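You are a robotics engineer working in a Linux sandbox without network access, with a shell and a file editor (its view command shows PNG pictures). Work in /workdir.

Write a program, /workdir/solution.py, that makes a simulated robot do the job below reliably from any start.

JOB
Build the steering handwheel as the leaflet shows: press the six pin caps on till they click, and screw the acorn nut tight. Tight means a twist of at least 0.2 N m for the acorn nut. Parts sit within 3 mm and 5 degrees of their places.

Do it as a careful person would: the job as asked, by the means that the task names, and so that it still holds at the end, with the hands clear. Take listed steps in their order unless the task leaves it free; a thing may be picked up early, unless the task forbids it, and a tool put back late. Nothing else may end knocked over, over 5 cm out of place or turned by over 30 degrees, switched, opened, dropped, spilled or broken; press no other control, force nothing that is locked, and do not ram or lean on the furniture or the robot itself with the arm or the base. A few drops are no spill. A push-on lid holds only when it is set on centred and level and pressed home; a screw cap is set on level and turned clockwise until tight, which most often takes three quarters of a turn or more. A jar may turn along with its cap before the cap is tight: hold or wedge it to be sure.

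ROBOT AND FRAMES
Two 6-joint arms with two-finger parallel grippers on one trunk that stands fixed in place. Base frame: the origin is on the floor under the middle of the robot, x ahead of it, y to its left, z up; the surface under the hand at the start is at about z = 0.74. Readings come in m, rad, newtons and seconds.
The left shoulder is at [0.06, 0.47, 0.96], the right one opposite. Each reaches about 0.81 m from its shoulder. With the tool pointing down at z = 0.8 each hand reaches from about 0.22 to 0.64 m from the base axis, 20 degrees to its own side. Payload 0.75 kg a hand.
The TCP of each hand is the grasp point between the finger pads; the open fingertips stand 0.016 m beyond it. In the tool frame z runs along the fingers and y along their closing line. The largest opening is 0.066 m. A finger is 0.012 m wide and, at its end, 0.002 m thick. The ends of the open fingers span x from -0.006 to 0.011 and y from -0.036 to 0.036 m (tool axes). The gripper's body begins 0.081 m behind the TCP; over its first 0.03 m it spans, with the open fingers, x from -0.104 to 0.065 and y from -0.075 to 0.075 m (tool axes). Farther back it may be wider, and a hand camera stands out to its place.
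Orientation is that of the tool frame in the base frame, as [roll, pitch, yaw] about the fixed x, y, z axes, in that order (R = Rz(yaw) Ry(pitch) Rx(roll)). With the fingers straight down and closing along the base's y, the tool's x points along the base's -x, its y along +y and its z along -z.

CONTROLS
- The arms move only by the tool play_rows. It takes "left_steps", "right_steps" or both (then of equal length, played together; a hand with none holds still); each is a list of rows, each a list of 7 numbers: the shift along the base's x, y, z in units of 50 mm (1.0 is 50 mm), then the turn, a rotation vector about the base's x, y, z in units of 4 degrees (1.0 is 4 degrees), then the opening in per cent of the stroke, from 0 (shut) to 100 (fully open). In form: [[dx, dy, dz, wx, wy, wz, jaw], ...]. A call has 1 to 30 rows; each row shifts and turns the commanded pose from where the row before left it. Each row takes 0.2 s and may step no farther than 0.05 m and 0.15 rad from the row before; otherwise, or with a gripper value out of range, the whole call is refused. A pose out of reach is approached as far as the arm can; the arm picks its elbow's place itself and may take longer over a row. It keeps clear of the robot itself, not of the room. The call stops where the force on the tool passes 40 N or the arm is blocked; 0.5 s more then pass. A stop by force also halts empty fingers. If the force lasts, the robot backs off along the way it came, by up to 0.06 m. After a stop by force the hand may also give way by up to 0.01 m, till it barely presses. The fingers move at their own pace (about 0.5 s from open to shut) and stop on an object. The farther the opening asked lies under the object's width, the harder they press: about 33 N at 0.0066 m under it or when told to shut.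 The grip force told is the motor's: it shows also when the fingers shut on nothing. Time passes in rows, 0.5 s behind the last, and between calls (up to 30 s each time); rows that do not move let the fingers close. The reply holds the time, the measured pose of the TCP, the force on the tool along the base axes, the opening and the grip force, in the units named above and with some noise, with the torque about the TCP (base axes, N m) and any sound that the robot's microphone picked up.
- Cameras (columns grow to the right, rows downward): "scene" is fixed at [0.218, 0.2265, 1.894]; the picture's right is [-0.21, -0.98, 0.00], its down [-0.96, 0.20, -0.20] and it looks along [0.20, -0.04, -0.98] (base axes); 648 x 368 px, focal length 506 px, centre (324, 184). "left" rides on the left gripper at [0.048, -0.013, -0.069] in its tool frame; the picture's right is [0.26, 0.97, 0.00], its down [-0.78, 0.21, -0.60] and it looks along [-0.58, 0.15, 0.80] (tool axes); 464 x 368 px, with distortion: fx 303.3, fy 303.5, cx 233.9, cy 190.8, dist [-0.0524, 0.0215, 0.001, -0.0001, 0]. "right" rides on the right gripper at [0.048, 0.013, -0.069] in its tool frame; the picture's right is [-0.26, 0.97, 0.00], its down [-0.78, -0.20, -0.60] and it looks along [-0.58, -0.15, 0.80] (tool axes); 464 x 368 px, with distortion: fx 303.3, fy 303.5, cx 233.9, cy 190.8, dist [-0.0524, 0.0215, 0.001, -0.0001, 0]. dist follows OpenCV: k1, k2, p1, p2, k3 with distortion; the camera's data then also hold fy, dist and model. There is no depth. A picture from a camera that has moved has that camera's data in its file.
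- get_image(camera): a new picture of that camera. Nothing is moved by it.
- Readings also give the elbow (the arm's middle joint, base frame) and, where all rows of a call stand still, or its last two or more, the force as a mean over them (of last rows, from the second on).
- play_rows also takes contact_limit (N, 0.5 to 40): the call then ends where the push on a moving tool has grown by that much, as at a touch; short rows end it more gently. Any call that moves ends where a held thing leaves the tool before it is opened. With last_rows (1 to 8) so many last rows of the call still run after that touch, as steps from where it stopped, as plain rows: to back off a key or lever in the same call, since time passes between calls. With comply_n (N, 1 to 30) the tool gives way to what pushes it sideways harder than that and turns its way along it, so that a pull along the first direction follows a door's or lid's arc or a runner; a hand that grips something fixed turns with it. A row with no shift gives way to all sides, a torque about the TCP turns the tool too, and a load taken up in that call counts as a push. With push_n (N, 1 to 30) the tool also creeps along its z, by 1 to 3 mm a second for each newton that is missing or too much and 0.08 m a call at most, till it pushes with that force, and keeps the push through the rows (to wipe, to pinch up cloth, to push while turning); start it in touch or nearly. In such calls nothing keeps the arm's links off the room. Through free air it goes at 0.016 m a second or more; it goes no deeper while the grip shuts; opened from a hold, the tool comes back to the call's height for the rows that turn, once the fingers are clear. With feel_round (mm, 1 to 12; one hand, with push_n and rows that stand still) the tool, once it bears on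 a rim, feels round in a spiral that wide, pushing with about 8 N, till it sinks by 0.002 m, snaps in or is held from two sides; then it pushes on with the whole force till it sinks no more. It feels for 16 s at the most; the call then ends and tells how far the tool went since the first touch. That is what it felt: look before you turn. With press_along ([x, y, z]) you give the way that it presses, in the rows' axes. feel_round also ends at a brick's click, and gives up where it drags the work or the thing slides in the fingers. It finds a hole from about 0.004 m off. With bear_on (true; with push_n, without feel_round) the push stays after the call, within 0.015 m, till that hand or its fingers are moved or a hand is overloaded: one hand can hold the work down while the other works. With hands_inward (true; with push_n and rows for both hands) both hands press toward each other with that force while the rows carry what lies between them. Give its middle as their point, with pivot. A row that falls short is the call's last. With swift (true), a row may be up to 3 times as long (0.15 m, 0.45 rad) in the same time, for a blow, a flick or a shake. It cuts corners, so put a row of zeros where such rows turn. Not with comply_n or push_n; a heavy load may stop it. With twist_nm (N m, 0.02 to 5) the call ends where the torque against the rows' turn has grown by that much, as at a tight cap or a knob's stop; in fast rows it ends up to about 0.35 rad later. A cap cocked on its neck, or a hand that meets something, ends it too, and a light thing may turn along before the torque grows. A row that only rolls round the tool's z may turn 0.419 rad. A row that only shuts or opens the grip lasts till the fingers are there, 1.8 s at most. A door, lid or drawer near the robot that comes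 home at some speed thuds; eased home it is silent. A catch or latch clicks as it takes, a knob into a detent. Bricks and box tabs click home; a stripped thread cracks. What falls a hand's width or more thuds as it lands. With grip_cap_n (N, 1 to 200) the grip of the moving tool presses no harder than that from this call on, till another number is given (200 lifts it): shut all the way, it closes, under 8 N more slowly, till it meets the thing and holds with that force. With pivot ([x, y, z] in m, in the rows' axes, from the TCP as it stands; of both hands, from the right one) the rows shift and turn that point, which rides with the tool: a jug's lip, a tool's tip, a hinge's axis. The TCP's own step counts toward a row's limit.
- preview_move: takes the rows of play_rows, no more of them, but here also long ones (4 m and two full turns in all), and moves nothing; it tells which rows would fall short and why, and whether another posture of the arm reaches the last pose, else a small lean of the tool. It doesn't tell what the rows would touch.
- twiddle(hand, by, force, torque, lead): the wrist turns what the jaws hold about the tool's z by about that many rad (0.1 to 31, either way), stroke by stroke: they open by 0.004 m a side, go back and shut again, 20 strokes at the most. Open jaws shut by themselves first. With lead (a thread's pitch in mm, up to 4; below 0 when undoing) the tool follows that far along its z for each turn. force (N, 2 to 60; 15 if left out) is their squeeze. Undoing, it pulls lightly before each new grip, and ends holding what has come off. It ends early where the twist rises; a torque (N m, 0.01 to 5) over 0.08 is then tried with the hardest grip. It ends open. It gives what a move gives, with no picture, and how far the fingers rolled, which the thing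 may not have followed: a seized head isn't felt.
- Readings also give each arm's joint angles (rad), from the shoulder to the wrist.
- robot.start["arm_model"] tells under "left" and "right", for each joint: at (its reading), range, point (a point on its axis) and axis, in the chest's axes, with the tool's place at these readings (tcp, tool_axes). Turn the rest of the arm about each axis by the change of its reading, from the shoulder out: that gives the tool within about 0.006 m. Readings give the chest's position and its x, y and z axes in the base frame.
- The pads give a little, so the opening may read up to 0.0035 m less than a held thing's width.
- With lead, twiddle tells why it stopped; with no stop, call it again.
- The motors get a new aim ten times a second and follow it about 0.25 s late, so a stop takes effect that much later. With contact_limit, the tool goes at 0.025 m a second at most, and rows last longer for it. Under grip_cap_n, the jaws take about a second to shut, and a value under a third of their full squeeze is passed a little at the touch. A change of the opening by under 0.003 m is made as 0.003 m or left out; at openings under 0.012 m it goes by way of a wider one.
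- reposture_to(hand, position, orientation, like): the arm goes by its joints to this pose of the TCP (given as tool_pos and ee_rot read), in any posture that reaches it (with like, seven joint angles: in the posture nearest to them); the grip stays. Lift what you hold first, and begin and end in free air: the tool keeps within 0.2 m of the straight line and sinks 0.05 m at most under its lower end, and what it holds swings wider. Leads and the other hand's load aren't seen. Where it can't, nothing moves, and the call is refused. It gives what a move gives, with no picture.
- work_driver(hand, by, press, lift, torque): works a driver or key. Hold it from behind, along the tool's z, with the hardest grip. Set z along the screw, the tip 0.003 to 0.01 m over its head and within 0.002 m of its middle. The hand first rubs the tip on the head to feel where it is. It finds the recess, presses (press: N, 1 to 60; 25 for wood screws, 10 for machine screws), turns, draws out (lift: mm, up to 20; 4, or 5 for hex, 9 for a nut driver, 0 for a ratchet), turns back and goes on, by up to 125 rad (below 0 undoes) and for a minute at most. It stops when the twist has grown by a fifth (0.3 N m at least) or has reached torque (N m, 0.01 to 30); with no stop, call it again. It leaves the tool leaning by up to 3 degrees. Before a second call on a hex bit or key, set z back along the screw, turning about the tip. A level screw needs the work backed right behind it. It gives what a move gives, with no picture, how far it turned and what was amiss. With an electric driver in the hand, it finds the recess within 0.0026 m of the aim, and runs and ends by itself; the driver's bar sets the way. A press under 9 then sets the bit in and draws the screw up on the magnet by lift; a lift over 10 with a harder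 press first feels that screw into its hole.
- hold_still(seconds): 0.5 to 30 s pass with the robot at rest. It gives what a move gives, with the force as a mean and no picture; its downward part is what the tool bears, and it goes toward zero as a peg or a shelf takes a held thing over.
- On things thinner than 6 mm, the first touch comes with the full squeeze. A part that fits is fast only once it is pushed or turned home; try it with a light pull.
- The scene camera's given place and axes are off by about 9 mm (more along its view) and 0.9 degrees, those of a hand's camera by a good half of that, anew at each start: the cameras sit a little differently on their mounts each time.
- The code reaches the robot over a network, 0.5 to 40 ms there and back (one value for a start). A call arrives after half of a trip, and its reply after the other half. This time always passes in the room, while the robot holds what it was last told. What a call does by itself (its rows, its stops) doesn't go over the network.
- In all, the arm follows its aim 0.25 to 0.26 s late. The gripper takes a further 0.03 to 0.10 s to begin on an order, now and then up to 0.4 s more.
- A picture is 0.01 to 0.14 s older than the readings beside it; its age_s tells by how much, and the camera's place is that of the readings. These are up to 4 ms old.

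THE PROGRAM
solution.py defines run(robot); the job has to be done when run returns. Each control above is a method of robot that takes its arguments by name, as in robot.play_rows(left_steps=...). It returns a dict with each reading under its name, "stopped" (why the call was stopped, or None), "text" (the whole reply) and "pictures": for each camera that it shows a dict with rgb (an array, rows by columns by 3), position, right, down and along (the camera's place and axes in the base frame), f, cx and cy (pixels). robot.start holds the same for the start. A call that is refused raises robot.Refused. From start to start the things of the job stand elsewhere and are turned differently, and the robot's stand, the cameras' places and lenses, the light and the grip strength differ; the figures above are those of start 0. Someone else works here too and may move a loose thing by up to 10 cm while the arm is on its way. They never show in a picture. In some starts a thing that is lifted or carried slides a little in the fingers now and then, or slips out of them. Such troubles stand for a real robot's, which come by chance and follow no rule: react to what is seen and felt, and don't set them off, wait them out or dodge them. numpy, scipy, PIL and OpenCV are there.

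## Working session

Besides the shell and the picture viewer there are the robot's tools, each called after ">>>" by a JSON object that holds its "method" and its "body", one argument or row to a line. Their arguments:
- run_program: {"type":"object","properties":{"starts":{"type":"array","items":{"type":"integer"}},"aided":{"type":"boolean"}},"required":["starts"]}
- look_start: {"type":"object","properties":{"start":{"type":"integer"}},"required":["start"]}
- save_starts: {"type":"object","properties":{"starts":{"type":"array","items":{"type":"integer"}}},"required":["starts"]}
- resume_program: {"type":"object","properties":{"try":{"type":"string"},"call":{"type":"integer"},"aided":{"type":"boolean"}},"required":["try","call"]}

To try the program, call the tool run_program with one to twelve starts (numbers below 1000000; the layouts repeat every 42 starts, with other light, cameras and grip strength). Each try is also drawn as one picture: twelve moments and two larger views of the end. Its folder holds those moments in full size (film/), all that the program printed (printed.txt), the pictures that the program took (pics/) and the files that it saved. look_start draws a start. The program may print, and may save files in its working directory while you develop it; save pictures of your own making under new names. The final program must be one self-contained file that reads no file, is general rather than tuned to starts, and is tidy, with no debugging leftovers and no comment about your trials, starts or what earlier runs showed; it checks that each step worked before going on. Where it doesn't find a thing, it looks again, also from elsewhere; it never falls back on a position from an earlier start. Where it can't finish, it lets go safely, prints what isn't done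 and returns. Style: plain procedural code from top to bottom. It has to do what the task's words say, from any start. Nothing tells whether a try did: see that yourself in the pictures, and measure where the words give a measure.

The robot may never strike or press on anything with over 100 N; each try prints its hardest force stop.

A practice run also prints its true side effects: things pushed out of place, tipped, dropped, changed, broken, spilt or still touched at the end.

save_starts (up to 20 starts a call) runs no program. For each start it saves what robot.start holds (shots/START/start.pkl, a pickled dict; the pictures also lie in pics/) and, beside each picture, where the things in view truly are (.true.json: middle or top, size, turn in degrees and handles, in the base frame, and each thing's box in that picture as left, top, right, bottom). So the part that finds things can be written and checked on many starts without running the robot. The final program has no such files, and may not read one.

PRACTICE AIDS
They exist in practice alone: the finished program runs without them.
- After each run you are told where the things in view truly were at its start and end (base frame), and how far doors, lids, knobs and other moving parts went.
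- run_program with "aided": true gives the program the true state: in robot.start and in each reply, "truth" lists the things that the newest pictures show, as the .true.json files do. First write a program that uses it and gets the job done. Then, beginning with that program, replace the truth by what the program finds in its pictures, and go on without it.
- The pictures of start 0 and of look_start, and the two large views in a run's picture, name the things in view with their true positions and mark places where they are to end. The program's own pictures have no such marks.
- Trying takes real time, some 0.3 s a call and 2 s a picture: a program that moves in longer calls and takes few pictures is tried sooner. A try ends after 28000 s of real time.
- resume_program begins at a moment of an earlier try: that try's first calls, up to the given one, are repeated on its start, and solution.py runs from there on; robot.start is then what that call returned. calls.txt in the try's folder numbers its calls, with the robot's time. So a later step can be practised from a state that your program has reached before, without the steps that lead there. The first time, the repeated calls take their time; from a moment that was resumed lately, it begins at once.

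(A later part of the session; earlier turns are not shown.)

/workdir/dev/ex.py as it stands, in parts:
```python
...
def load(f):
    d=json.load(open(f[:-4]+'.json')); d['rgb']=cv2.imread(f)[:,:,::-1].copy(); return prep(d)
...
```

```bash
cd /workdir; ls; ls dev runs; cat dev/ex.py; cat solution.py
```

```text
dev
mont.py
pics
runs
shots
solution.py
start0
tmp
truthlib.py
dev:
__pycache__
ex.py
plt.py
t1.py
t10.py
t11.py
t12.py
t2.py
t3.py
t4.py
t5.py
t6.py
t7.py
t8.py
t9.py

runs:
004_start0
005_start1
005_start19
005_start8
005_start9
006_start1
007_start1
"""exploration helpers"""
import numpy as np, cv2, json, pickle
from scipy.spatial.transform import Rotation as Rot
def T_of(R,p):
    T=np.eye(4); T[:3,:3]=R; T[:3,3]=p; return T
def inv(T):
    return T_of(T[:3,:3].T,-T[:3,:3].T@T[:3,3])
def tw(v):
    return T_of(Rot.from_rotvec(v[3:6]).as_matrix(),v[:3])
def untw(T):
    return np.r_[T[:3,3],Rot.from_matrix(T[:3,:3]).as_rotvec()]
def ap(T,P): return P@T[:3,:3].T+T[:3,3]
def planar(x,y,yaw,z=0.74): return tw(np.array([x,y,z,0,0,yaw]))
def prep(pic):
    K=np.array([[pic['f'],0,pic['cx']],[0,pic.get('fy',pic['f']),pic['cy']],[0,0,1.]])
    rgb=pic['rgb']
    if 'dist' in pic: rgb=cv2.undistort(rgb,K,np.array(pic['dist'],float))
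    R=np.array([pic['right'],pic['down'],pic['along']]).T
    u,_,vt=np.linalg.svd(R)
    return dict(K=K,rgb=rgb,T=T_of(u@vt,pic['position']),img=cv2.GaussianBlur(rgb.astype(np.float32),(0,0),0.7))
def load(f):
    d=json.load(open(f[:-4]+'.json')); d['rgb']=cv2.imread(f)[:,:,::-1].copy(); return prep(d)
def proj(K,P): 
    z=np.maximum(P[...,2:],1e-3)
    return P[...,:2]/z*[K[0,0],K[1,1]]+K[:2,2]
def ortho(v,T,z,c,half,res):
    n=int(2*half/res); g=(np.arange(n)-n/2+.5)*res
    X,Y=np.meshgrid(c[0]+g,c[1]-g)
    uv=proj(v['K'],ap(inv(T),np.dstack([X,Y,np.full_like(X,z)]))).astype(np.float32)
    return cv2.remap(v['rgb'],uv[...,0],uv[...,1],cv2.INTER_CUBIC)
def line(a,b,n):
    a,b=np.array(a,float),np.array(b,float); s=(np.arange(n)+.5)/n
    return np.hstack([a+s[:,None]*(b-a),np.tile((b-a)/np.linalg.norm(b-a),(n,1))])
def arc(r,z,a0,a1,n,c=(0,0)):
    a=a0+(np.arange(n)+.5)/n*(a1-a0)
    return np.c_[c[0]+r*np.cos(a),c[1]+r*np.sin(a),np.full(n,z),-np.sin(a),np.cos(a),np.zeros(n)]
def six(E):
    out=[]
    for k in range(6):
        R=Rot.from_euler('z',k*60,degrees=True).as_matrix(); out.append(np.hstack([E[:,:3]@R.T,E[:,3:]@R.T]))
    return np.vstack(out)
def rod(c,r,z0,z1,n,eye):
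    d=eye[:2]-c; rho=np.linalg.norm(d); a0=np.arctan2(d[1],d[0]); da=np.arccos(min(1,r/rho))
    return np.vstack([line([c[0]+r*np.cos(a),c[1]+r*np.sin(a),z0],[c[0]+r*np.cos(a),c[1]+r*np.sin(a),z1],n) for a in(a0-da,a0+da)])
def visible(E,eye,solid):
    d=eye-E[:,:3]; d/=np.linalg.norm(d,axis=1)[:,None]
    s=np.r_[np.arange(0.001,0.012,0.001),np.arange(0.012,0.1,0.0025)]
    return ~solid(E[:,None,:3]+s[None,:,None]*d[:,None]).any(1)
def search(v,uv,n,L):
    s=np.arange(-L-1,L+1.01,0.5); t=np.c_[-n[:,1],n[:,0]]
    prof=0
    for k in(-1.5,0,1.5):
        q=(uv[:,None]+s[None,:,None]*n[:,None]+k*t[:,None]).astype(np.float32)
        prof=prof+cv2.remap(v['img'],q[...,0],q[...,1],cv2.INTER_LINEAR,borderMode=cv2.BORDER_REPLICATE)/3
    g=np.linalg.norm(prof[:,2:]-prof[:,:-2],axis=2); s=s[1:-1]
    pk=(g[:,1:-1]>=g[:,:-2])&(g[:,1:-1]>g[:,2:])
    sc=pk*np.sqrt(g[:,1:-1])*np.exp(-0.5*(s[1:-1]/(0.7*L))**2)
    j=sc.argmax(1)+1; i=np.arange(len(j))
    a,b,c=g[i,j-1],g[i,j],g[i,j+1]
    off=s[j]+0.25*(a-c)/np.minimum(a-2*b+c,-1e-6)
    return off,np.where(sc.max(1)>0,b,0)
def measure(v,Tco,model,par,L):
    eye=inv(Tco)[:3,3]; E,solid=model(par,eye)
    P=ap(Tco,E[:,:3]); uv=proj(v['K'],P); t=proj(v['K'],ap(Tco,E[:,:3]+1e-4*E[:,3:]))-uv
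    t/=np.linalg.norm(t,axis=1)[:,None]+1e-12; n=np.c_[-t[:,1],t[:,0]]
    h,w=v['img'].shape[:2]
    ok=(P[:,2]>0.02)&(uv[:,0]>4)&(uv[:,0]<w-5)&(uv[:,1]>4)&(uv[:,1]<h-5)
    idx=np.flatnonzero(ok); idx=idx[visible(E[idx],eye,solid)]
    if 'mask' in v: idx=idx[v['mask'][uv[idx,1].astype(int),uv[idx,0].astype(int)]==0]
    off,g=search(v,uv[idx],n[idx],L); k=g>4
    return idx[k],(uv[idx]+off[:,None]*n[idx])[k],n[idx][k],g[k],uv[idx]
def resid(v,Tco,model,par,m):
    E,_=model(par,inv(Tco)[:3,3])
    return ((proj(v['K'],ap(Tco,E[m[0],:3]))-m[1])*m[2]).sum(1)
def fit(v,Tco,model,par,Ls=(12,12,8,8,5,5,3,3,2)):
    for L in Ls:
        m=measure(v,Tco,model,par,L)
        E,_=model(par,inv(Tco)[:3,3]); X=E[m[0],:3]
        for it in range(4):
            f=lambda T:((proj(v['K'],ap(T,X))-m[1])*m[2]).sum(1)
            r=f(Tco); J=np.stack([(f(Tco@tw(np.eye(6)[k]*1e-6))-r)/1e-6 for k in range(6)],1)
            w=np.minimum(m[3]/15,1)/(1+(r/(0.25*L))**2)**2
            H=J.T@(J*w[:,None])+np.diag([1e4]*3+[1e3]*3)
            Tco=Tco@tw(-np.linalg.solve(H,J.T@(w*r)))
    return Tco,np.mean(np.abs(r)<0.7),len(r)
def draw(v,Tco,model,par,sc=2):
    im=cv2.resize(v['rgb'][:,:,::-1],None,fx=sc,fy=sc,interpolation=cv2.INTER_CUBIC)
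    for u in measure(v,Tco,model,par,2)[4]: cv2.circle(im,tuple(np.round((u+.5)*sc-.5).astype(int)),1,(0,255,0),-1)
    return im
FR=dict(ri=.089,H=.028,hw=.0105,fl=.010,rp=.107,pr=.003,pt=.046,hr=.038,hh=.028,hf=.010,hhw=.0105,br=.014,bh=.028,sr=.005,st=.0535,rw=.004,rh=.010,ro=.125)
def frame(p,eye):
    g=type('g',(),p); E=[]; S=np.pi/3
    for r in(g.ri,g.ro):
        a=np.arcsin(g.hw/r); E+=[arc(r,g.H,a,S-a,24),arc(r,0,0,S,16),arc(r,g.fl,-a,a,4)]
    xi,xo=np.sqrt(g.ri**2-g.hw**2),np.sqrt(g.ro**2-g.hw**2); xh=np.sqrt(g.hr**2-g.hhw**2)
    for s in(-1,1):
        E+=[line([xi,s*g.hw,g.H],[xo,s*g.hw,g.H],12),line([xi,s*g.hw,g.fl],[xo,s*g.hw,g.fl],6),line([xi,s*g.hw,g.fl],[xi,s*g.hw,g.H],5),line([xo,s*g.hw,g.fl],[xo,s*g.hw,g.H],5)]
        E+=[line([g.hr,s*g.rw,g.rh],[g.ri,s*g.rw,g.rh],12),line([g.hhw*3**.5,s*g.hhw,g.hh],[xh,s*g.hhw,g.hh],7),line([xh,s*g.hhw,g.hf],[xh,s*g.hhw,g.hh],5),line([g.hhw*3**.5,s*g.hhw,g.hf],[xh,s*g.hhw,g.hf],4)]
    a=np.arcsin(g.hhw/g.hr); E+=[arc(g.hr,g.hh,a,S-a,7),arc(g.hr,g.hf,-a,a,6),arc(g.br,g.bh,0,S,5),arc(g.sr-.001,g.st,0,S,3),arc(g.pr-.001,g.pt,0,2*np.pi,8,(g.rp,0))]
    E=[six(np.vstack(E)),rod(np.zeros(2),g.sr,g.bh+.002,g.st-.002,10,eye)]
    E+=[rod(g.rp*np.array([np.cos(k*S),np.sin(k*S)]),g.pr,g.fl+.004,g.pt-.003,10,eye) for k in range(6)]
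    def solid(P):
        r=np.hypot(P[...,0],P[...,1]); a=(np.arctan2(P[...,1],P[...,0])+S/2)%S-S/2; x,y,z=r*np.cos(a),np.abs(r*np.sin(a)),P[...,2]
        return ((r>g.ri)&(r<g.ro)&(z<np.where(y>g.hw,g.H,g.fl)))|((r<g.hr)&(z<np.where(y>g.hhw,g.hh,g.hf)))|((r<g.br)&(z<g.bh))|((r<g.sr-2e-4)&(z<g.st))|((np.hypot(x-g.rp,y)<g.pr-2e-4)&(z<g.pt))|((r<g.ri)&(y<g.rw)&(z<g.rh))
    return np.vstack(E),solid
def dark(v):
    m=(v['img'].max(2)<75)&(v['img'].max(2)-v['img'].min(2)<12)
    m=cv2.morphologyEx(m.astype(np.uint8),cv2.MORPH_OPEN,np.ones((7,7)))
    return cv2.dilate(m,np.ones((7,7)))
def bundle(vs,Ts,model,par,free,Ls=(4,3,3,2,2,2),verbose=True):
    par=dict(par); Ts=list(Ts)
    for L in Ls:
        ms=[measure(v,T,model,par,L) for v,T in zip(vs,Ts)]
        for it in range(2):
            n=len(free); N=n+6*len(vs); H=np.eye(N)*1e3; b=np.zeros(N); rs=[]
            for i,(v,T,m) in enumerate(zip(vs,Ts,ms)):
                r=resid(v,T,model,par,m); rs.append(r)
                J=np.stack([(resid(v,T,model,{**par,k:par[k]+1e-6},m)-r)/1e-6 for k in free]+[(resid(v,T@tw(np.eye(6)[k]*1e-6),model,par,m)-r)/1e-6 for k in range(6)],1)
                w=np.minimum(m[3]/15,1)/(1+(r/(0.35*L))**2)**2
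                ix=np.r_[np.arange(n),n+6*i+np.arange(6)]
                H[np.ix_(ix,ix)]+=J.T@(J*w[:,None]); b[ix]+=J.T@(w*r)
            d=-np.linalg.solve(H,b)
            for k,x in zip(free,d): par[k]+=x
            Ts=[T@tw(d[n+6*i:n+6*i+6]) for i,T in enumerate(Ts)]
    if verbose:
        sd=np.sqrt(np.diag(np.linalg.inv(H)))*0.4
        print('median |r|',np.median(np.abs(np.concatenate(rs))),{k:'%.2f+-%.2f'%(par[k]*1e3,s*1e3) for k,s in zip(free,sd)})
    return par,Ts
J6=[0,1,3,4,5,6]
def arm(start,h):
    m=start['arm_model'][h]; c=np.array(start['chest position'])
    ax=np.array(m['axis'])[J6]; ax/=np.linalg.norm(ax,axis=1)[:,None]
    u,_,vt=np.linalg.svd(np.array(m['tool_axes']).T)
    return dict(q0=np.array(m['at'])[J6],ax=ax,pt=np.array(m['point'])[J6]+c,lim=np.array(m['range'])[J6],T0=T_of(u@vt,np.array(m['tcp'])+c))
def fk(a,q):
    T=np.eye(4); ax=[];pt=[]
    for w,p,d in zip(a['ax'],a['pt'],q-a['q0']):
        ax.append(T[:3,:3]@w); pt.append(ap(T,p))
        R=cv2.Rodrigues(w*d)[0]; T=T@T_of(R,p-R@p)
    T=T@a['T0']; ax=np.array(ax)
    return T,np.vstack([np.cross(ax,T[:3,3]-np.array(pt)).T,ax.T])
def diff(A,B): return np.r_[A[:3,3]-B[:3,3],cv2.Rodrigues(A[:3,:3]@B[:3,:3].T)[0].ravel()]
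def ik(a,T,q):
    q=q.copy(); W=np.array([1,1,1,.2,.2,.2])
    for i in range(60):
        F,J=fk(a,q); e=diff(T,F)*W; J=J*W[:,None]
        if np.linalg.norm(e)<1e-6: break
        d=np.linalg.solve(J.T@J+1e-6*np.eye(6),J.T@e); d*=min(1,0.3/np.abs(d).max())
        q=np.clip(q+d,a['lim'][:,0],a['lim'][:,1]); q[2]=max(q[2],0.25)
    return q,np.linalg.norm(e)
def tool(r,h): return T_of(Rot.from_euler('xyz',r[h+'_ee_rot']).as_matrix(),r[h+'_tool_pos'])
def down(p,yaw,pitch=0,roll=0):
    return T_of(Rot.from_euler('ZYX',[yaw,pitch,roll],degrees=True).as_matrix()@np.diag([-1.,1,-1]),p)
def rig(robot):
    S=dict(robot=robot,r=robot.start,log=[])
    for h in('left','right'):
        a=arm(robot.start,h); S[h]=dict(a=a,cmd=a['T0'].copy(),q=a['q0'].copy(),jaw=100)
    return S
def go(S,h,T,jaw=None,step=0.03,hold=0,quiet=True,**kw):
    A=S[h]; d=diff(T,A['cmd'])
    if jaw is not None: A['jaw']=jaw
    n=int(max(1,np.ceil(np.linalg.norm(d[:3])/step),np.ceil(np.linalg.norm(d[3:])/0.14)))
    rows=[list(d[:3]/n/0.05)+list(np.degrees(d[3:])/n/4)+[A['jaw']]]*n+[[0]*6+[A['jaw']]]*hold
    r=S['robot'].play_rows(**{h+'_steps':rows},**kw); A['cmd']=T.copy(); S['r']=r
    A['q']=np.array(r[h+'_joint angles'])[J6]
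    e=diff(tool(r,h),T)
    if not quiet or r['stopped']: print(h,'t',r['time'],'cmd',np.round(T[:3,3],4),'err',np.round(e[:3]*1e3,1),np.round(np.degrees(e[3:]),2),r[h+'_ft_force'],r[h+'_torque'],r[h+'_width'],r[h+'_gripper_force'],r['stopped'],r.get('sound',''))
    return r
def snap(S,c,tag=''):
    r=S['robot'].get_image(camera=c)
    S['log'].append(dict(tag=tag,cam=c,pic=r['pictures'][c],truth=r.get('truth'),r={k:v for k,v in S['r'].items() if k not in('pictures','text')},cmd={h:S[h]['cmd'].copy() for h in('left','right')}))
    return r
def things(r,name): return [t for t in r['truth'] if t['name']==name]
def turned(prof,eye,n):
    """outline of a solid of revolution about z; prof = rows (z, r)"""
    prof=np.array(prof); s=np.r_[0,np.cumsum(np.hypot(*np.diff(prof,axis=0).T))]; u=(np.arange(n)+.5)/n*s[-1]
    z,r=np.interp(u,s,prof[:,0]),np.interp(u,s,prof[:,1]); k=np.searchsorted(s,u)-1; d=np.diff(prof,axis=0)[k]; sl=d[:,1]/np.maximum(d[:,0],1e-6)
    c=np.clip((r-sl*(z-eye[2]))/np.hypot(*eye[:2]),-1,1); out=[]
    for sg in(-1,1):
        a=np.arctan2(eye[1],eye[0])+sg*np.arccos(c); P=np.c_[r*np.cos(a),r*np.sin(a),z]; N=np.c_[np.cos(a),np.sin(a),-sl]
        t=np.cross(N,P-eye); P[np.abs(c)>=1]=[0,0,-1]
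        out.append(np.c_[P,t/np.linalg.norm(t,axis=1)[:,None]])
    return np.vstack(out)
def box(x0,x1,hw,h,n):
    E=[]
    for y in(-hw,hw):
        for z in(0,h): E.append(line([x0,y,z],[x1,y,z],n))
    for x in(x0,x1):
        for z in(0,h): E.append(line([x,-hw,z],[x,hw,z],6))
        for y in(-hw,hw): E.append(line([x,y,0],[x,y,h],6))
    return E
WX=[-.067,-.062,-.057,-.05,-.043,-.036,-.029,-.023,-.018]; HX=[.018,.023,.032,.045,.06,.068,.072]
SP=dict(f0=-.092,f1=-.068,b0=-.018,b1=.018,hw=.009,h=.018,hole=.0036,end=.075,**{f'w{i}':.007 for i in range(9)},**{f'k{i}':.0065 for i in range(7)})
def spoke(p,eye):
    g=type('g',(),p); E=box(g.f0,g.f1,g.hw,g.h,8)+box(g.b0,g.b1,g.hw,g.h,12)+[arc(g.hole,g.h,0,2*np.pi,16)]
    w=[(x,p[f'w{i}']) for i,x in enumerate(WX)]; k=[(x,p[f'k{i}']) for i,x in enumerate(HX)]+[(g.end,.002)]
    e=np.array([eye[1],eye[2]-g.h/2,eye[0]])
    for pr in(w,k):
        t=turned(pr,e,24)[:,[2,0,1,5,3,4]]; t[:,2]+=g.h/2; E.append(t)
    pr=np.array(w+k)
    def solid(P):
        x,y,z=P[...,0],np.abs(P[...,1]),np.abs(P[...,2]-g.h/2)
        return ((((x>g.f0)&(x<g.f1))|((x>g.b0)&(x<g.b1)))&(y<g.hw)&(z<g.h/2))|((x>g.f1)&(x<g.end)&(np.hypot(y,z)<np.interp(x,*pr.T)-3e-4))
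    return np.vstack(E),solid
RG=dict(ro=.125,ri=.0923,h=.008,rp=.1088,hole=.0036,s0=.0935,s1=.096,s2=.121,s3=.1235)
def ring(p,eye):
    g=type('g',(),p); S=np.pi/3
    E=[arc(r,z,0,S,16) for r in(g.ri,g.ro) for z in(0,g.h)]+[arc(r,g.h,0,S,16) for r in(g.s0,g.s1,g.s2,g.s3)]+[arc(g.hole,g.h,0,2*np.pi,12,(g.rp,0))]
    def solid(P):
        r=np.hypot(P[...,0],P[...,1]); return (r>g.ri)&(r<g.ro)&(P[...,2]<g.h)
    return six(np.vstack(E)),solid
PL=dict(ro=.04,t=.003,br=.015,h=.016,hole=.0057)
def plate(p,eye):
    g=type('g',(),p); A=2*np.pi
    E=[arc(g.ro,0,0,A,60),arc(g.ro,g.t,0,A,60),arc(g.br,g.t,0,A,30),arc(g.br,g.h,0,A,30),arc(g.hole,g.h,0,A,20),rod(np.zeros(2),g.br,g.t,g.h,6,eye)]
    def solid(P):
        r=np.hypot(P[...,0],P[...,1]); return ((r<g.ro)&(P[...,2]<g.t))|((r<g.br-2e-4)&(P[...,2]<g.h))
    return np.vstack(E),solid
def dome(r,z0,z1): return [(z0+(z1-z0)*np.sin(a),r*np.cos(a)) for a in np.linspace(0,np.pi/2,12)]
CP=dict(r=.008,zc=.010,h=.0155)
def cap(p,eye):
    g=type('g',(),p); pr=np.array([(0,g.r)]+dome(g.r,g.zc,g.h))
    def solid(P): return np.hypot(P[...,0],P[...,1])<np.interp(P[...,2],*pr.T,right=0)-2e-4
    return np.vstack([arc(g.r,0,0,2*np.pi,30),turned(pr,eye,30)]),solid
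NT=dict(af=.013,zc=.014,r=.0125,h=.026)
def nut(p,eye):
    g=type('g',(),p); pr=np.array(dome(g.r,g.zc,g.h)); b=g.af/3**.5
    E=six(np.vstack([line([g.af,-b,0],[g.af,b,0],6),line([g.af,-b,g.zc],[g.af,b,g.zc],6),line([g.af,b,0],[g.af,b,g.zc],6)]))
    def solid(P):
        r=np.hypot(P[...,0],P[...,1]); a=(np.arctan2(P[...,1],P[...,0])+np.pi/6)%(np.pi/3)-np.pi/6
        return np.where(P[...,2]<g.zc,r*np.cos(a)<g.af,r<np.interp(P[...,2],*pr.T,right=0)-2e-4)
    return np.vstack([E,turned(pr,eye,24)]),solid
def multifit(v,T0,model,par,n=40,sd=(.006,.006,.002,.02,.02,.04),Ls=(12,8,8,5,5,3,3,2)):
    rng=np.random.default_rng(0); best=None
    for k in range(n):
        try: T,q,m=fit(v,T0@tw(rng.normal(size=6)*sd*(k>0)),model,par,Ls)
        except Exception: continue
        if best is None or q*m>best[1]*best[2]: best=(T,q,m)
    return best
def crop(v,T,model,par,n=320):
    E,_=model(par,inv(T)[:3,3]); uv=proj(v['K'],ap(T,E[E[:,2]>-.5,:3])); lo,hi=uv.min(0),uv.max(0); c=(lo+hi)/2; r=min((hi-lo).max()*.6,230); s=n/2/r
    M=np.array([[s,0,n/2-s*c[0]],[0,s,n/2-s*c[1]]]); im=cv2.warpAffine(v['rgb'][:,:,::-1],M,(n,n),flags=cv2.INTER_CUBIC)
    for u in measure(v,T,model,par,2)[4]: cv2.circle(im,tuple(np.round(M@np.r_[u,1]).astype(int)),1,(0,255,0),-1)
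    return im
import sys; sys.path.insert(0,'/workdir/dev')
from ex import *
np.set_printoptions(suppress=True,linewidth=200,precision=2)
def run(robot):
    S=rig(robot); h='right'; A=S[h]; a=A['a']; L=[]
    go(S,'left',down([0.3,0.4,1.0],0))
    T0=down([0.42,-0.12,0.85],30); go(S,h,T0,hold=3)
    def rec(tag):
        r=S['r']; e=diff(tool(r,h),T0); L.append((tag,np.r_[e[:3]*1e3,np.degrees(e[3:])],np.degrees(r[h+'_joint angles'])[J6]))
    def at(v):
        T=T0.copy(); T[:3,3]+=np.array(v)*1e-3; return T
    for k in range(30): go(S,h,at([0,0.2*k,0])); rec('tiny')
    for k in range(10): go(S,h,at([0,10,0])); go(S,h,at([0,0,0])); rec('rep')
    for k in range(10): go(S,h,at([0,10,0])); go(S,h,at([0,0,0]),hold=3); rec('rephold')
    for k in range(10): go(S,h,at([0,0,25])); go(S,h,at([0,0,0]),step=0.003); rec('repslow')
    for k in range(10): go(S,h,at([0,0,25])); go(S,h,at([0,0,0]),contact_limit=10); rec('repcl')
    for k in range(10): go(S,h,at([0,0,(k%2)*0.001])); rec('micro')
    pickle.dump(dict(L=L,start=robot.start),open('log.pkl','wb'))
```

View /workdir/start0/pics/000_scene.png

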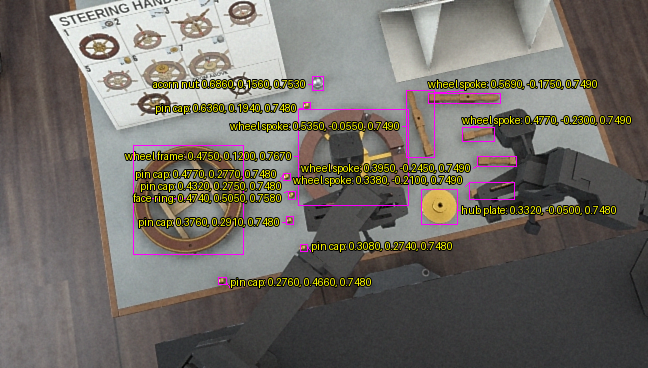

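```bash
cd /workdir; ls runs/004_start0/pics | head -80; cat mont.py truthlib.py; ls tmp; python -c "
import pickle
d=pickle.load(open('runs/005_start1/log.pkl','rb'))
print(d['start'].keys()); print(d['start']['arm_model']['right']); print(d['log'][0]['r']); print({k:v for k,v in d['log'][0]['pic'].items() if k!='rgb'}); print(d['log'][0]['truth'])
"
```

```text
000_left.json
000_left.png
000_right.json
000_right.png
000_scene.json
000_scene.png
002_right.json
002_right.png
004_right.json
004_right.png
006_right.json
006_right.png
009_right.json
009_right.png
011_right.json
011_right.png
013_right.json
013_right.png
015_right.json
015_right.png
019_right.json
019_right.png
021_right.json
021_right.png
024_left.json
024_left.png
026_left.json
026_left.png
028_left.json
028_left.png
030_left.json
030_left.png
033_left.json
033_left.png
035_left.json
035_left.png
038_left.json
038_left.png
040_left.json
040_left.png
042_left.json
042_left.png
045_left.json
045_left.png
088_scene.json
088_scene.png
import sys, cv2, numpy as np, os
def mont(files,out,cols=4,scale=1.0,labels=None):
    ims=[]
    for k,f in enumerate(files):
        im=cv2.imread(f) if isinstance(f,str) else f.copy()
        if scale!=1: im=cv2.resize(im,None,fx=scale,fy=scale,interpolation=cv2.INTER_CUBIC if scale>1 else cv2.INTER_AREA)
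        lab=labels[k] if labels else (os.path.basename(f)[:-4] if isinstance(f,str) else str(k))
        cv2.putText(im,lab,(4,16),0,0.5,(0,255,255),1)
        ims.append(im)
    h=max(i.shape[0] for i in ims); w=max(i.shape[1] for i in ims)
    ims=[np.pad(i,((0,h-i.shape[0]),(0,w-i.shape[1]),(0,0))) for i in ims]
    while len(ims)%cols: ims.append(ims[0]*0)
    cv2.imwrite(out,np.vstack([np.hstack(ims[r:r+cols]) for r in range(0,len(ims),cols)]))
if __name__=='__main__':
    mont(sys.argv[4:],sys.argv[1],int(sys.argv[2]),float(sys.argv[3]))
import json, glob, pickle, numpy as np
def truth(i):
    out={}
    for c in ['scene','left','right']:
        for t in json.load(open(f'/workdir/shots/{i}/pics/000_{c}.true.json'))['things']:
            out[(t['name'],tuple(t['centre']))]=t
    return list(out.values())
a.png
cal.pkl
lay.png
leaf0.png
m0.png
m1.png
m2.png
m3.png
n.png
plot.py
s0.png
dict_keys(['stopped', 'text', 'time', 'left_tool_pos', 'left_ee_rot', 'left_ft_force', 'left_torque', 'left_width', 'left_gripper_force', 'left_joint angles', 'left_elbow', 'right_tool_pos', 'right_ee_rot', 'right_ft_force', 'right_torque', 'right_width', 'right_gripper_force', 'right_joint angles', 'right_elbow', 'chest position', 'chest axes', 'truth', 'pictures', 'arm_model'])
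{'at': [0.67893, 0.00314, 0.0, 1.51879, -0.00017, 1.63415, 0.67806], 'range': [[-3.05433, 3.05433], [-1.81514, 1.22173], [0.0, 0.0], [0.03491, 3.10669], [-3.05433, 3.05433], [-1.8326, 2.19911], [-3.05433, 3.05433]], 'point': [[0.06, -0.47, -0.048], [0.06, -0.47, 0.0], [0.06, -0.47, 0.0], [0.1071, -0.432, 0.2998], [0.2625, -0.3066, 0.3096], [0.3403, -0.2438, 0.3145], [0.3391, -0.2448, 0.2097]], 'axis': [[0.0, 0.0, 1.0], [-0.628, 0.7782, 0.0], [0.0, 0.0, 0.0], [-0.628, 0.7782, 0.0], [0.7773, 0.6272, 0.0489], [-0.628, 0.7782, -0.0001], [-0.0111, -0.0092, -0.9999]], 'slides': [False, False, False, False, False, False, False], 'tcp': [0.3381, -0.2457, 0.1148], 'tool_axes': [[-0.9999, -0.0001, 0.0103], [-0.0002, 1.0, -0.0092], [-0.0103, -0.0092, -0.9999]]}
{'stopped': None, 'time': 6.0, 'left_tool_pos': [0.2989, 0.3978, 1.0051], 'left_ee_rot': [-3.13, -0.009, 3.141], 'left_ft_force': [2.3, -1.3, 0.0], 'left_mean force': [2.17, -0.6, 0.61], 'left_torque': [0.02, 0.06, -0.03], 'left_width': 0.066, 'left_gripper_force': 0.1, 'left_joint angles': [0.283, -0.339, 0.0, 2.105, 0.014, 1.381, 0.279], 'left_elbow': [0.018, 0.482, 1.263], 'right_tool_pos': [0.2985, -0.4001, 1.0013], 'right_ee_rot': [3.141, -0.01, 3.14], 'right_ft_force': [1.8, 0.9, 0.0], 'right_mean force': [1.97, 0.9, 0.82], 'right_torque': [-0.08, 0.08, 0.04], 'right_width': 0.066, 'right_gripper_force': 0.1, 'right_joint angles': [0.283, -0.337, 0.0, 2.115, 0.003, 1.374, 0.283], 'right_elbow': [0.0191, -0.482, 1.2629], "left joints allow a turn about the tool's z of": [3.316, -2.793], 'chest position': [0.0, 0.0, 0.9602], 'chest axes': [[1.0, 0.0, 0.0], [0.0, 1.0, 0.0], [0.0, 0.0, 1.0]], 'truth': [{'name': 'wheel frame', 'centre': [0.475, -0.08, 0.767], 'size': [0.25, 0.247, 0.054], 'yaw': -90.0, 'tilt': 0, 'foot_top_z':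 [0.74, 0.793]}, {'name': 'wheel spoke', 'centre': [0.385, -0.423, 0.749], 'size': [0.167, 0.018, 0.018], 'yaw': -89.0, 'tilt': 0, 'foot_top_z': [0.74, 0.758]}, {'name': 'wheel spoke', 'centre': [0.301, -0.405, 0.749], 'size': [0.167, 0.018, 0.018], 'yaw': 82.0, 'tilt': 0, 'foot_top_z': [0.74, 0.758]}, {'name': 'wheel spoke', 'centre': [0.42, -0.446, 0.749], 'size': [0.167, 0.018, 0.018], 'yaw': -90.0, 'tilt': 0, 'foot_top_z': [0.74, 0.758]}, {'name': 'wheel spoke', 'centre': [0.48, -0.377, 0.749], 'size': [0.167, 0.018, 0.018], 'yaw': -88.0, 'tilt': 0, 'foot_top_z': [0.74, 0.758]}, {'name': 'wheel spoke', 'centre': [0.537, -0.372, 0.749], 'size': [0.167, 0.018, 0.018], 'yaw': -92.0, 'tilt': 0, 'foot_top_z': [0.74, 0.758]}, {'name': 'wheel spoke', 'centre': [0.593, -0.418, 0.749], 'size': [0.167, 0.018, 0.018], 'yaw': -81.0, 'tilt': 0, 'foot_top_z': [0.74, 0.758]}, {'name': 'face ring', 'centre': [0.496, 0.237, 0.758], 'size': [0.25, 0.247, 0.008], 'yaw': -89.0, 'tilt': 0, 'foot_top_z': [0.754, 0.762]}, {'name': 'hub plate', 'centre': [0.322, -0.262, 0.748], 'size': [0.08, 0.08, 0.016], 'yaw': -91.0, 'tilt': 0, 'foot_top_z': [0.74, 0.756]}, {'name': 'pin cap', 'centre': [0.464, 0.082, 0.748], 'size': [0.016, 0.016, 0.016], 'yaw': 47.0, 'tilt': 0, 'foot_top_z': [0.74, 0.755]}, {'name': 'pin cap', 'centre': [0.453, 0.439, 0.748], 'size': [0.016, 0.016, 0.016], 'yaw': -80.0, 'tilt': 0, 'foot_top_z': [0.74, 0.755]}, {'name': 'pin cap', 'centre': [0.327, 0.333, 0.748], 'size': [0.016, 0.016, 0.016], 'yaw': -135.0, 'tilt': 0, 'foot_top_z': [0.74, 0.755]}, {'name': 'pin cap', 'centre': [0.322, 0.438, 0.748], 'size': [0.016, 0.016, 0.016], 'yaw': 44.0, 'tilt': 0, 'foot_top_z': [0.74, 0.755]}, {'name': 'pin cap', 'centre': [0.323, 0.214, 0.748], 'size': [0.016, 0.016, 0.016], 'yaw':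 68.0, 'tilt': 0, 'foot_top_z': [0.74, 0.755]}, {'name': 'pin cap', 'centre': [0.307, -0.047, 0.748], 'size': [0.016, 0.016, 0.016], 'yaw': -30.0, 'tilt': 0, 'foot_top_z': [0.74, 0.755]}, {'name': 'acorn nut', 'centre': [0.315, 0.066, 0.753], 'size': [0.026, 0.03, 0.026], 'yaw': -111.0, 'tilt': 0, 'foot_top_z': [0.74, 0.766]}]}
{'position': array([0.2517, 0.3858, 1.0752]), 'right': array([-0.2546,  0.967 , -0.0093]), 'down': array([0.7799, 0.211 , 0.5892]), 'along': array([ 0.5717,  0.1429, -0.8079]), 'f': 303.3, 'cx': 233.9, 'cy': 190.8, 'fy': 303.5, 'dist': array([-0.0524,  0.0215,  0.001 , -0.0001,  0.    ]), 'model': 'radial', 'age_s': 0.066}
[{'name': 'wheel frame', 'centre': [0.475, -0.08, 0.767], 'size': [0.25, 0.247, 0.054], 'yaw': -90.0, 'tilt': 0, 'foot_top_z': [0.74, 0.793]}, {'name': 'wheel spoke', 'centre': [0.385, -0.423, 0.749], 'size': [0.167, 0.018, 0.018], 'yaw': -89.0, 'tilt': 0, 'foot_top_z': [0.74, 0.758]}, {'name': 'wheel spoke', 'centre': [0.301, -0.405, 0.749], 'size': [0.167, 0.018, 0.018], 'yaw': 82.0, 'tilt': 0, 'foot_top_z': [0.74, 0.758]}, {'name': 'wheel spoke', 'centre': [0.42, -0.446, 0.749], 'size': [0.167, 0.018, 0.018], 'yaw': -90.0, 'tilt': 0, 'foot_top_z': [0.74, 0.758]}, {'name': 'wheel spoke', 'centre': [0.48, -0.377, 0.749], 'size': [0.167, 0.018, 0.018], 'yaw': -88.0, 'tilt': 0, 'foot_top_z': [0.74, 0.758]}, {'name': 'wheel spoke', 'centre': [0.537, -0.372, 0.749], 'size': [0.167, 0.018, 0.018], 'yaw': -92.0, 'tilt': 0, 'foot_top_z': [0.74, 0.758]}, {'name': 'wheel spoke', 'centre': [0.593, -0.418, 0.749], 'size': [0.167, 0.018, 0.018], 'yaw': -81.0, 'tilt': 0, 'foot_top_z': [0.74, 0.758]}, {'name': 'face ring', 'centre': [0.496, 0.237, 0.758], 'size': [0.25, 0.247, 0.008], 'yaw': -89.0, 'tilt': 0, 'foot_top_z': [0.754, 0.762]}, {'name':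 'hub plate', 'centre': [0.322, -0.262, 0.748], 'size': [0.08, 0.08, 0.016], 'yaw': -91.0, 'tilt': 0, 'foot_top_z': [0.74, 0.756]}, {'name': 'pin cap', 'centre': [0.464, 0.082, 0.748], 'size': [0.016, 0.016, 0.016], 'yaw': 47.0, 'tilt': 0, 'foot_top_z': [0.74, 0.755]}, {'name': 'pin cap', 'centre': [0.453, 0.439, 0.748], 'size': [0.016, 0.016, 0.016], 'yaw': -80.0, 'tilt': 0, 'foot_top_z': [0.74, 0.755]}, {'name': 'pin cap', 'centre': [0.327, 0.333, 0.748], 'size': [0.016, 0.016, 0.016], 'yaw': -135.0, 'tilt': 0, 'foot_top_z': [0.74, 0.755]}, {'name': 'pin cap', 'centre': [0.322, 0.438, 0.748], 'size': [0.016, 0.016, 0.016], 'yaw': 44.0, 'tilt': 0, 'foot_top_z': [0.74, 0.755]}, {'name': 'pin cap', 'centre': [0.323, 0.214, 0.748], 'size': [0.016, 0.016, 0.016], 'yaw': 68.0, 'tilt': 0, 'foot_top_z': [0.74, 0.755]}, {'name': 'pin cap', 'centre': [0.307, -0.047, 0.748], 'size': [0.016, 0.016, 0.016], 'yaw': -30.0, 'tilt': 0, 'foot_top_z': [0.74, 0.755]}, {'name': 'acorn nut', 'centre': [0.315, 0.066, 0.753], 'size': [0.026, 0.03, 0.026], 'yaw': -111.0, 'tilt': 0, 'foot_top_z': [0.74, 0.766]}]
```

```bash
cd /workdir; python mont.py tmp/a.png 4 1.0 runs/004_start0/pics/0{02,04,06,09,11,13,15,19,21}_right.png runs/004_start0/pics/0{24,26,28,30,33,35,38,40,42,45}_left.png
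```

```text
(no output)
```

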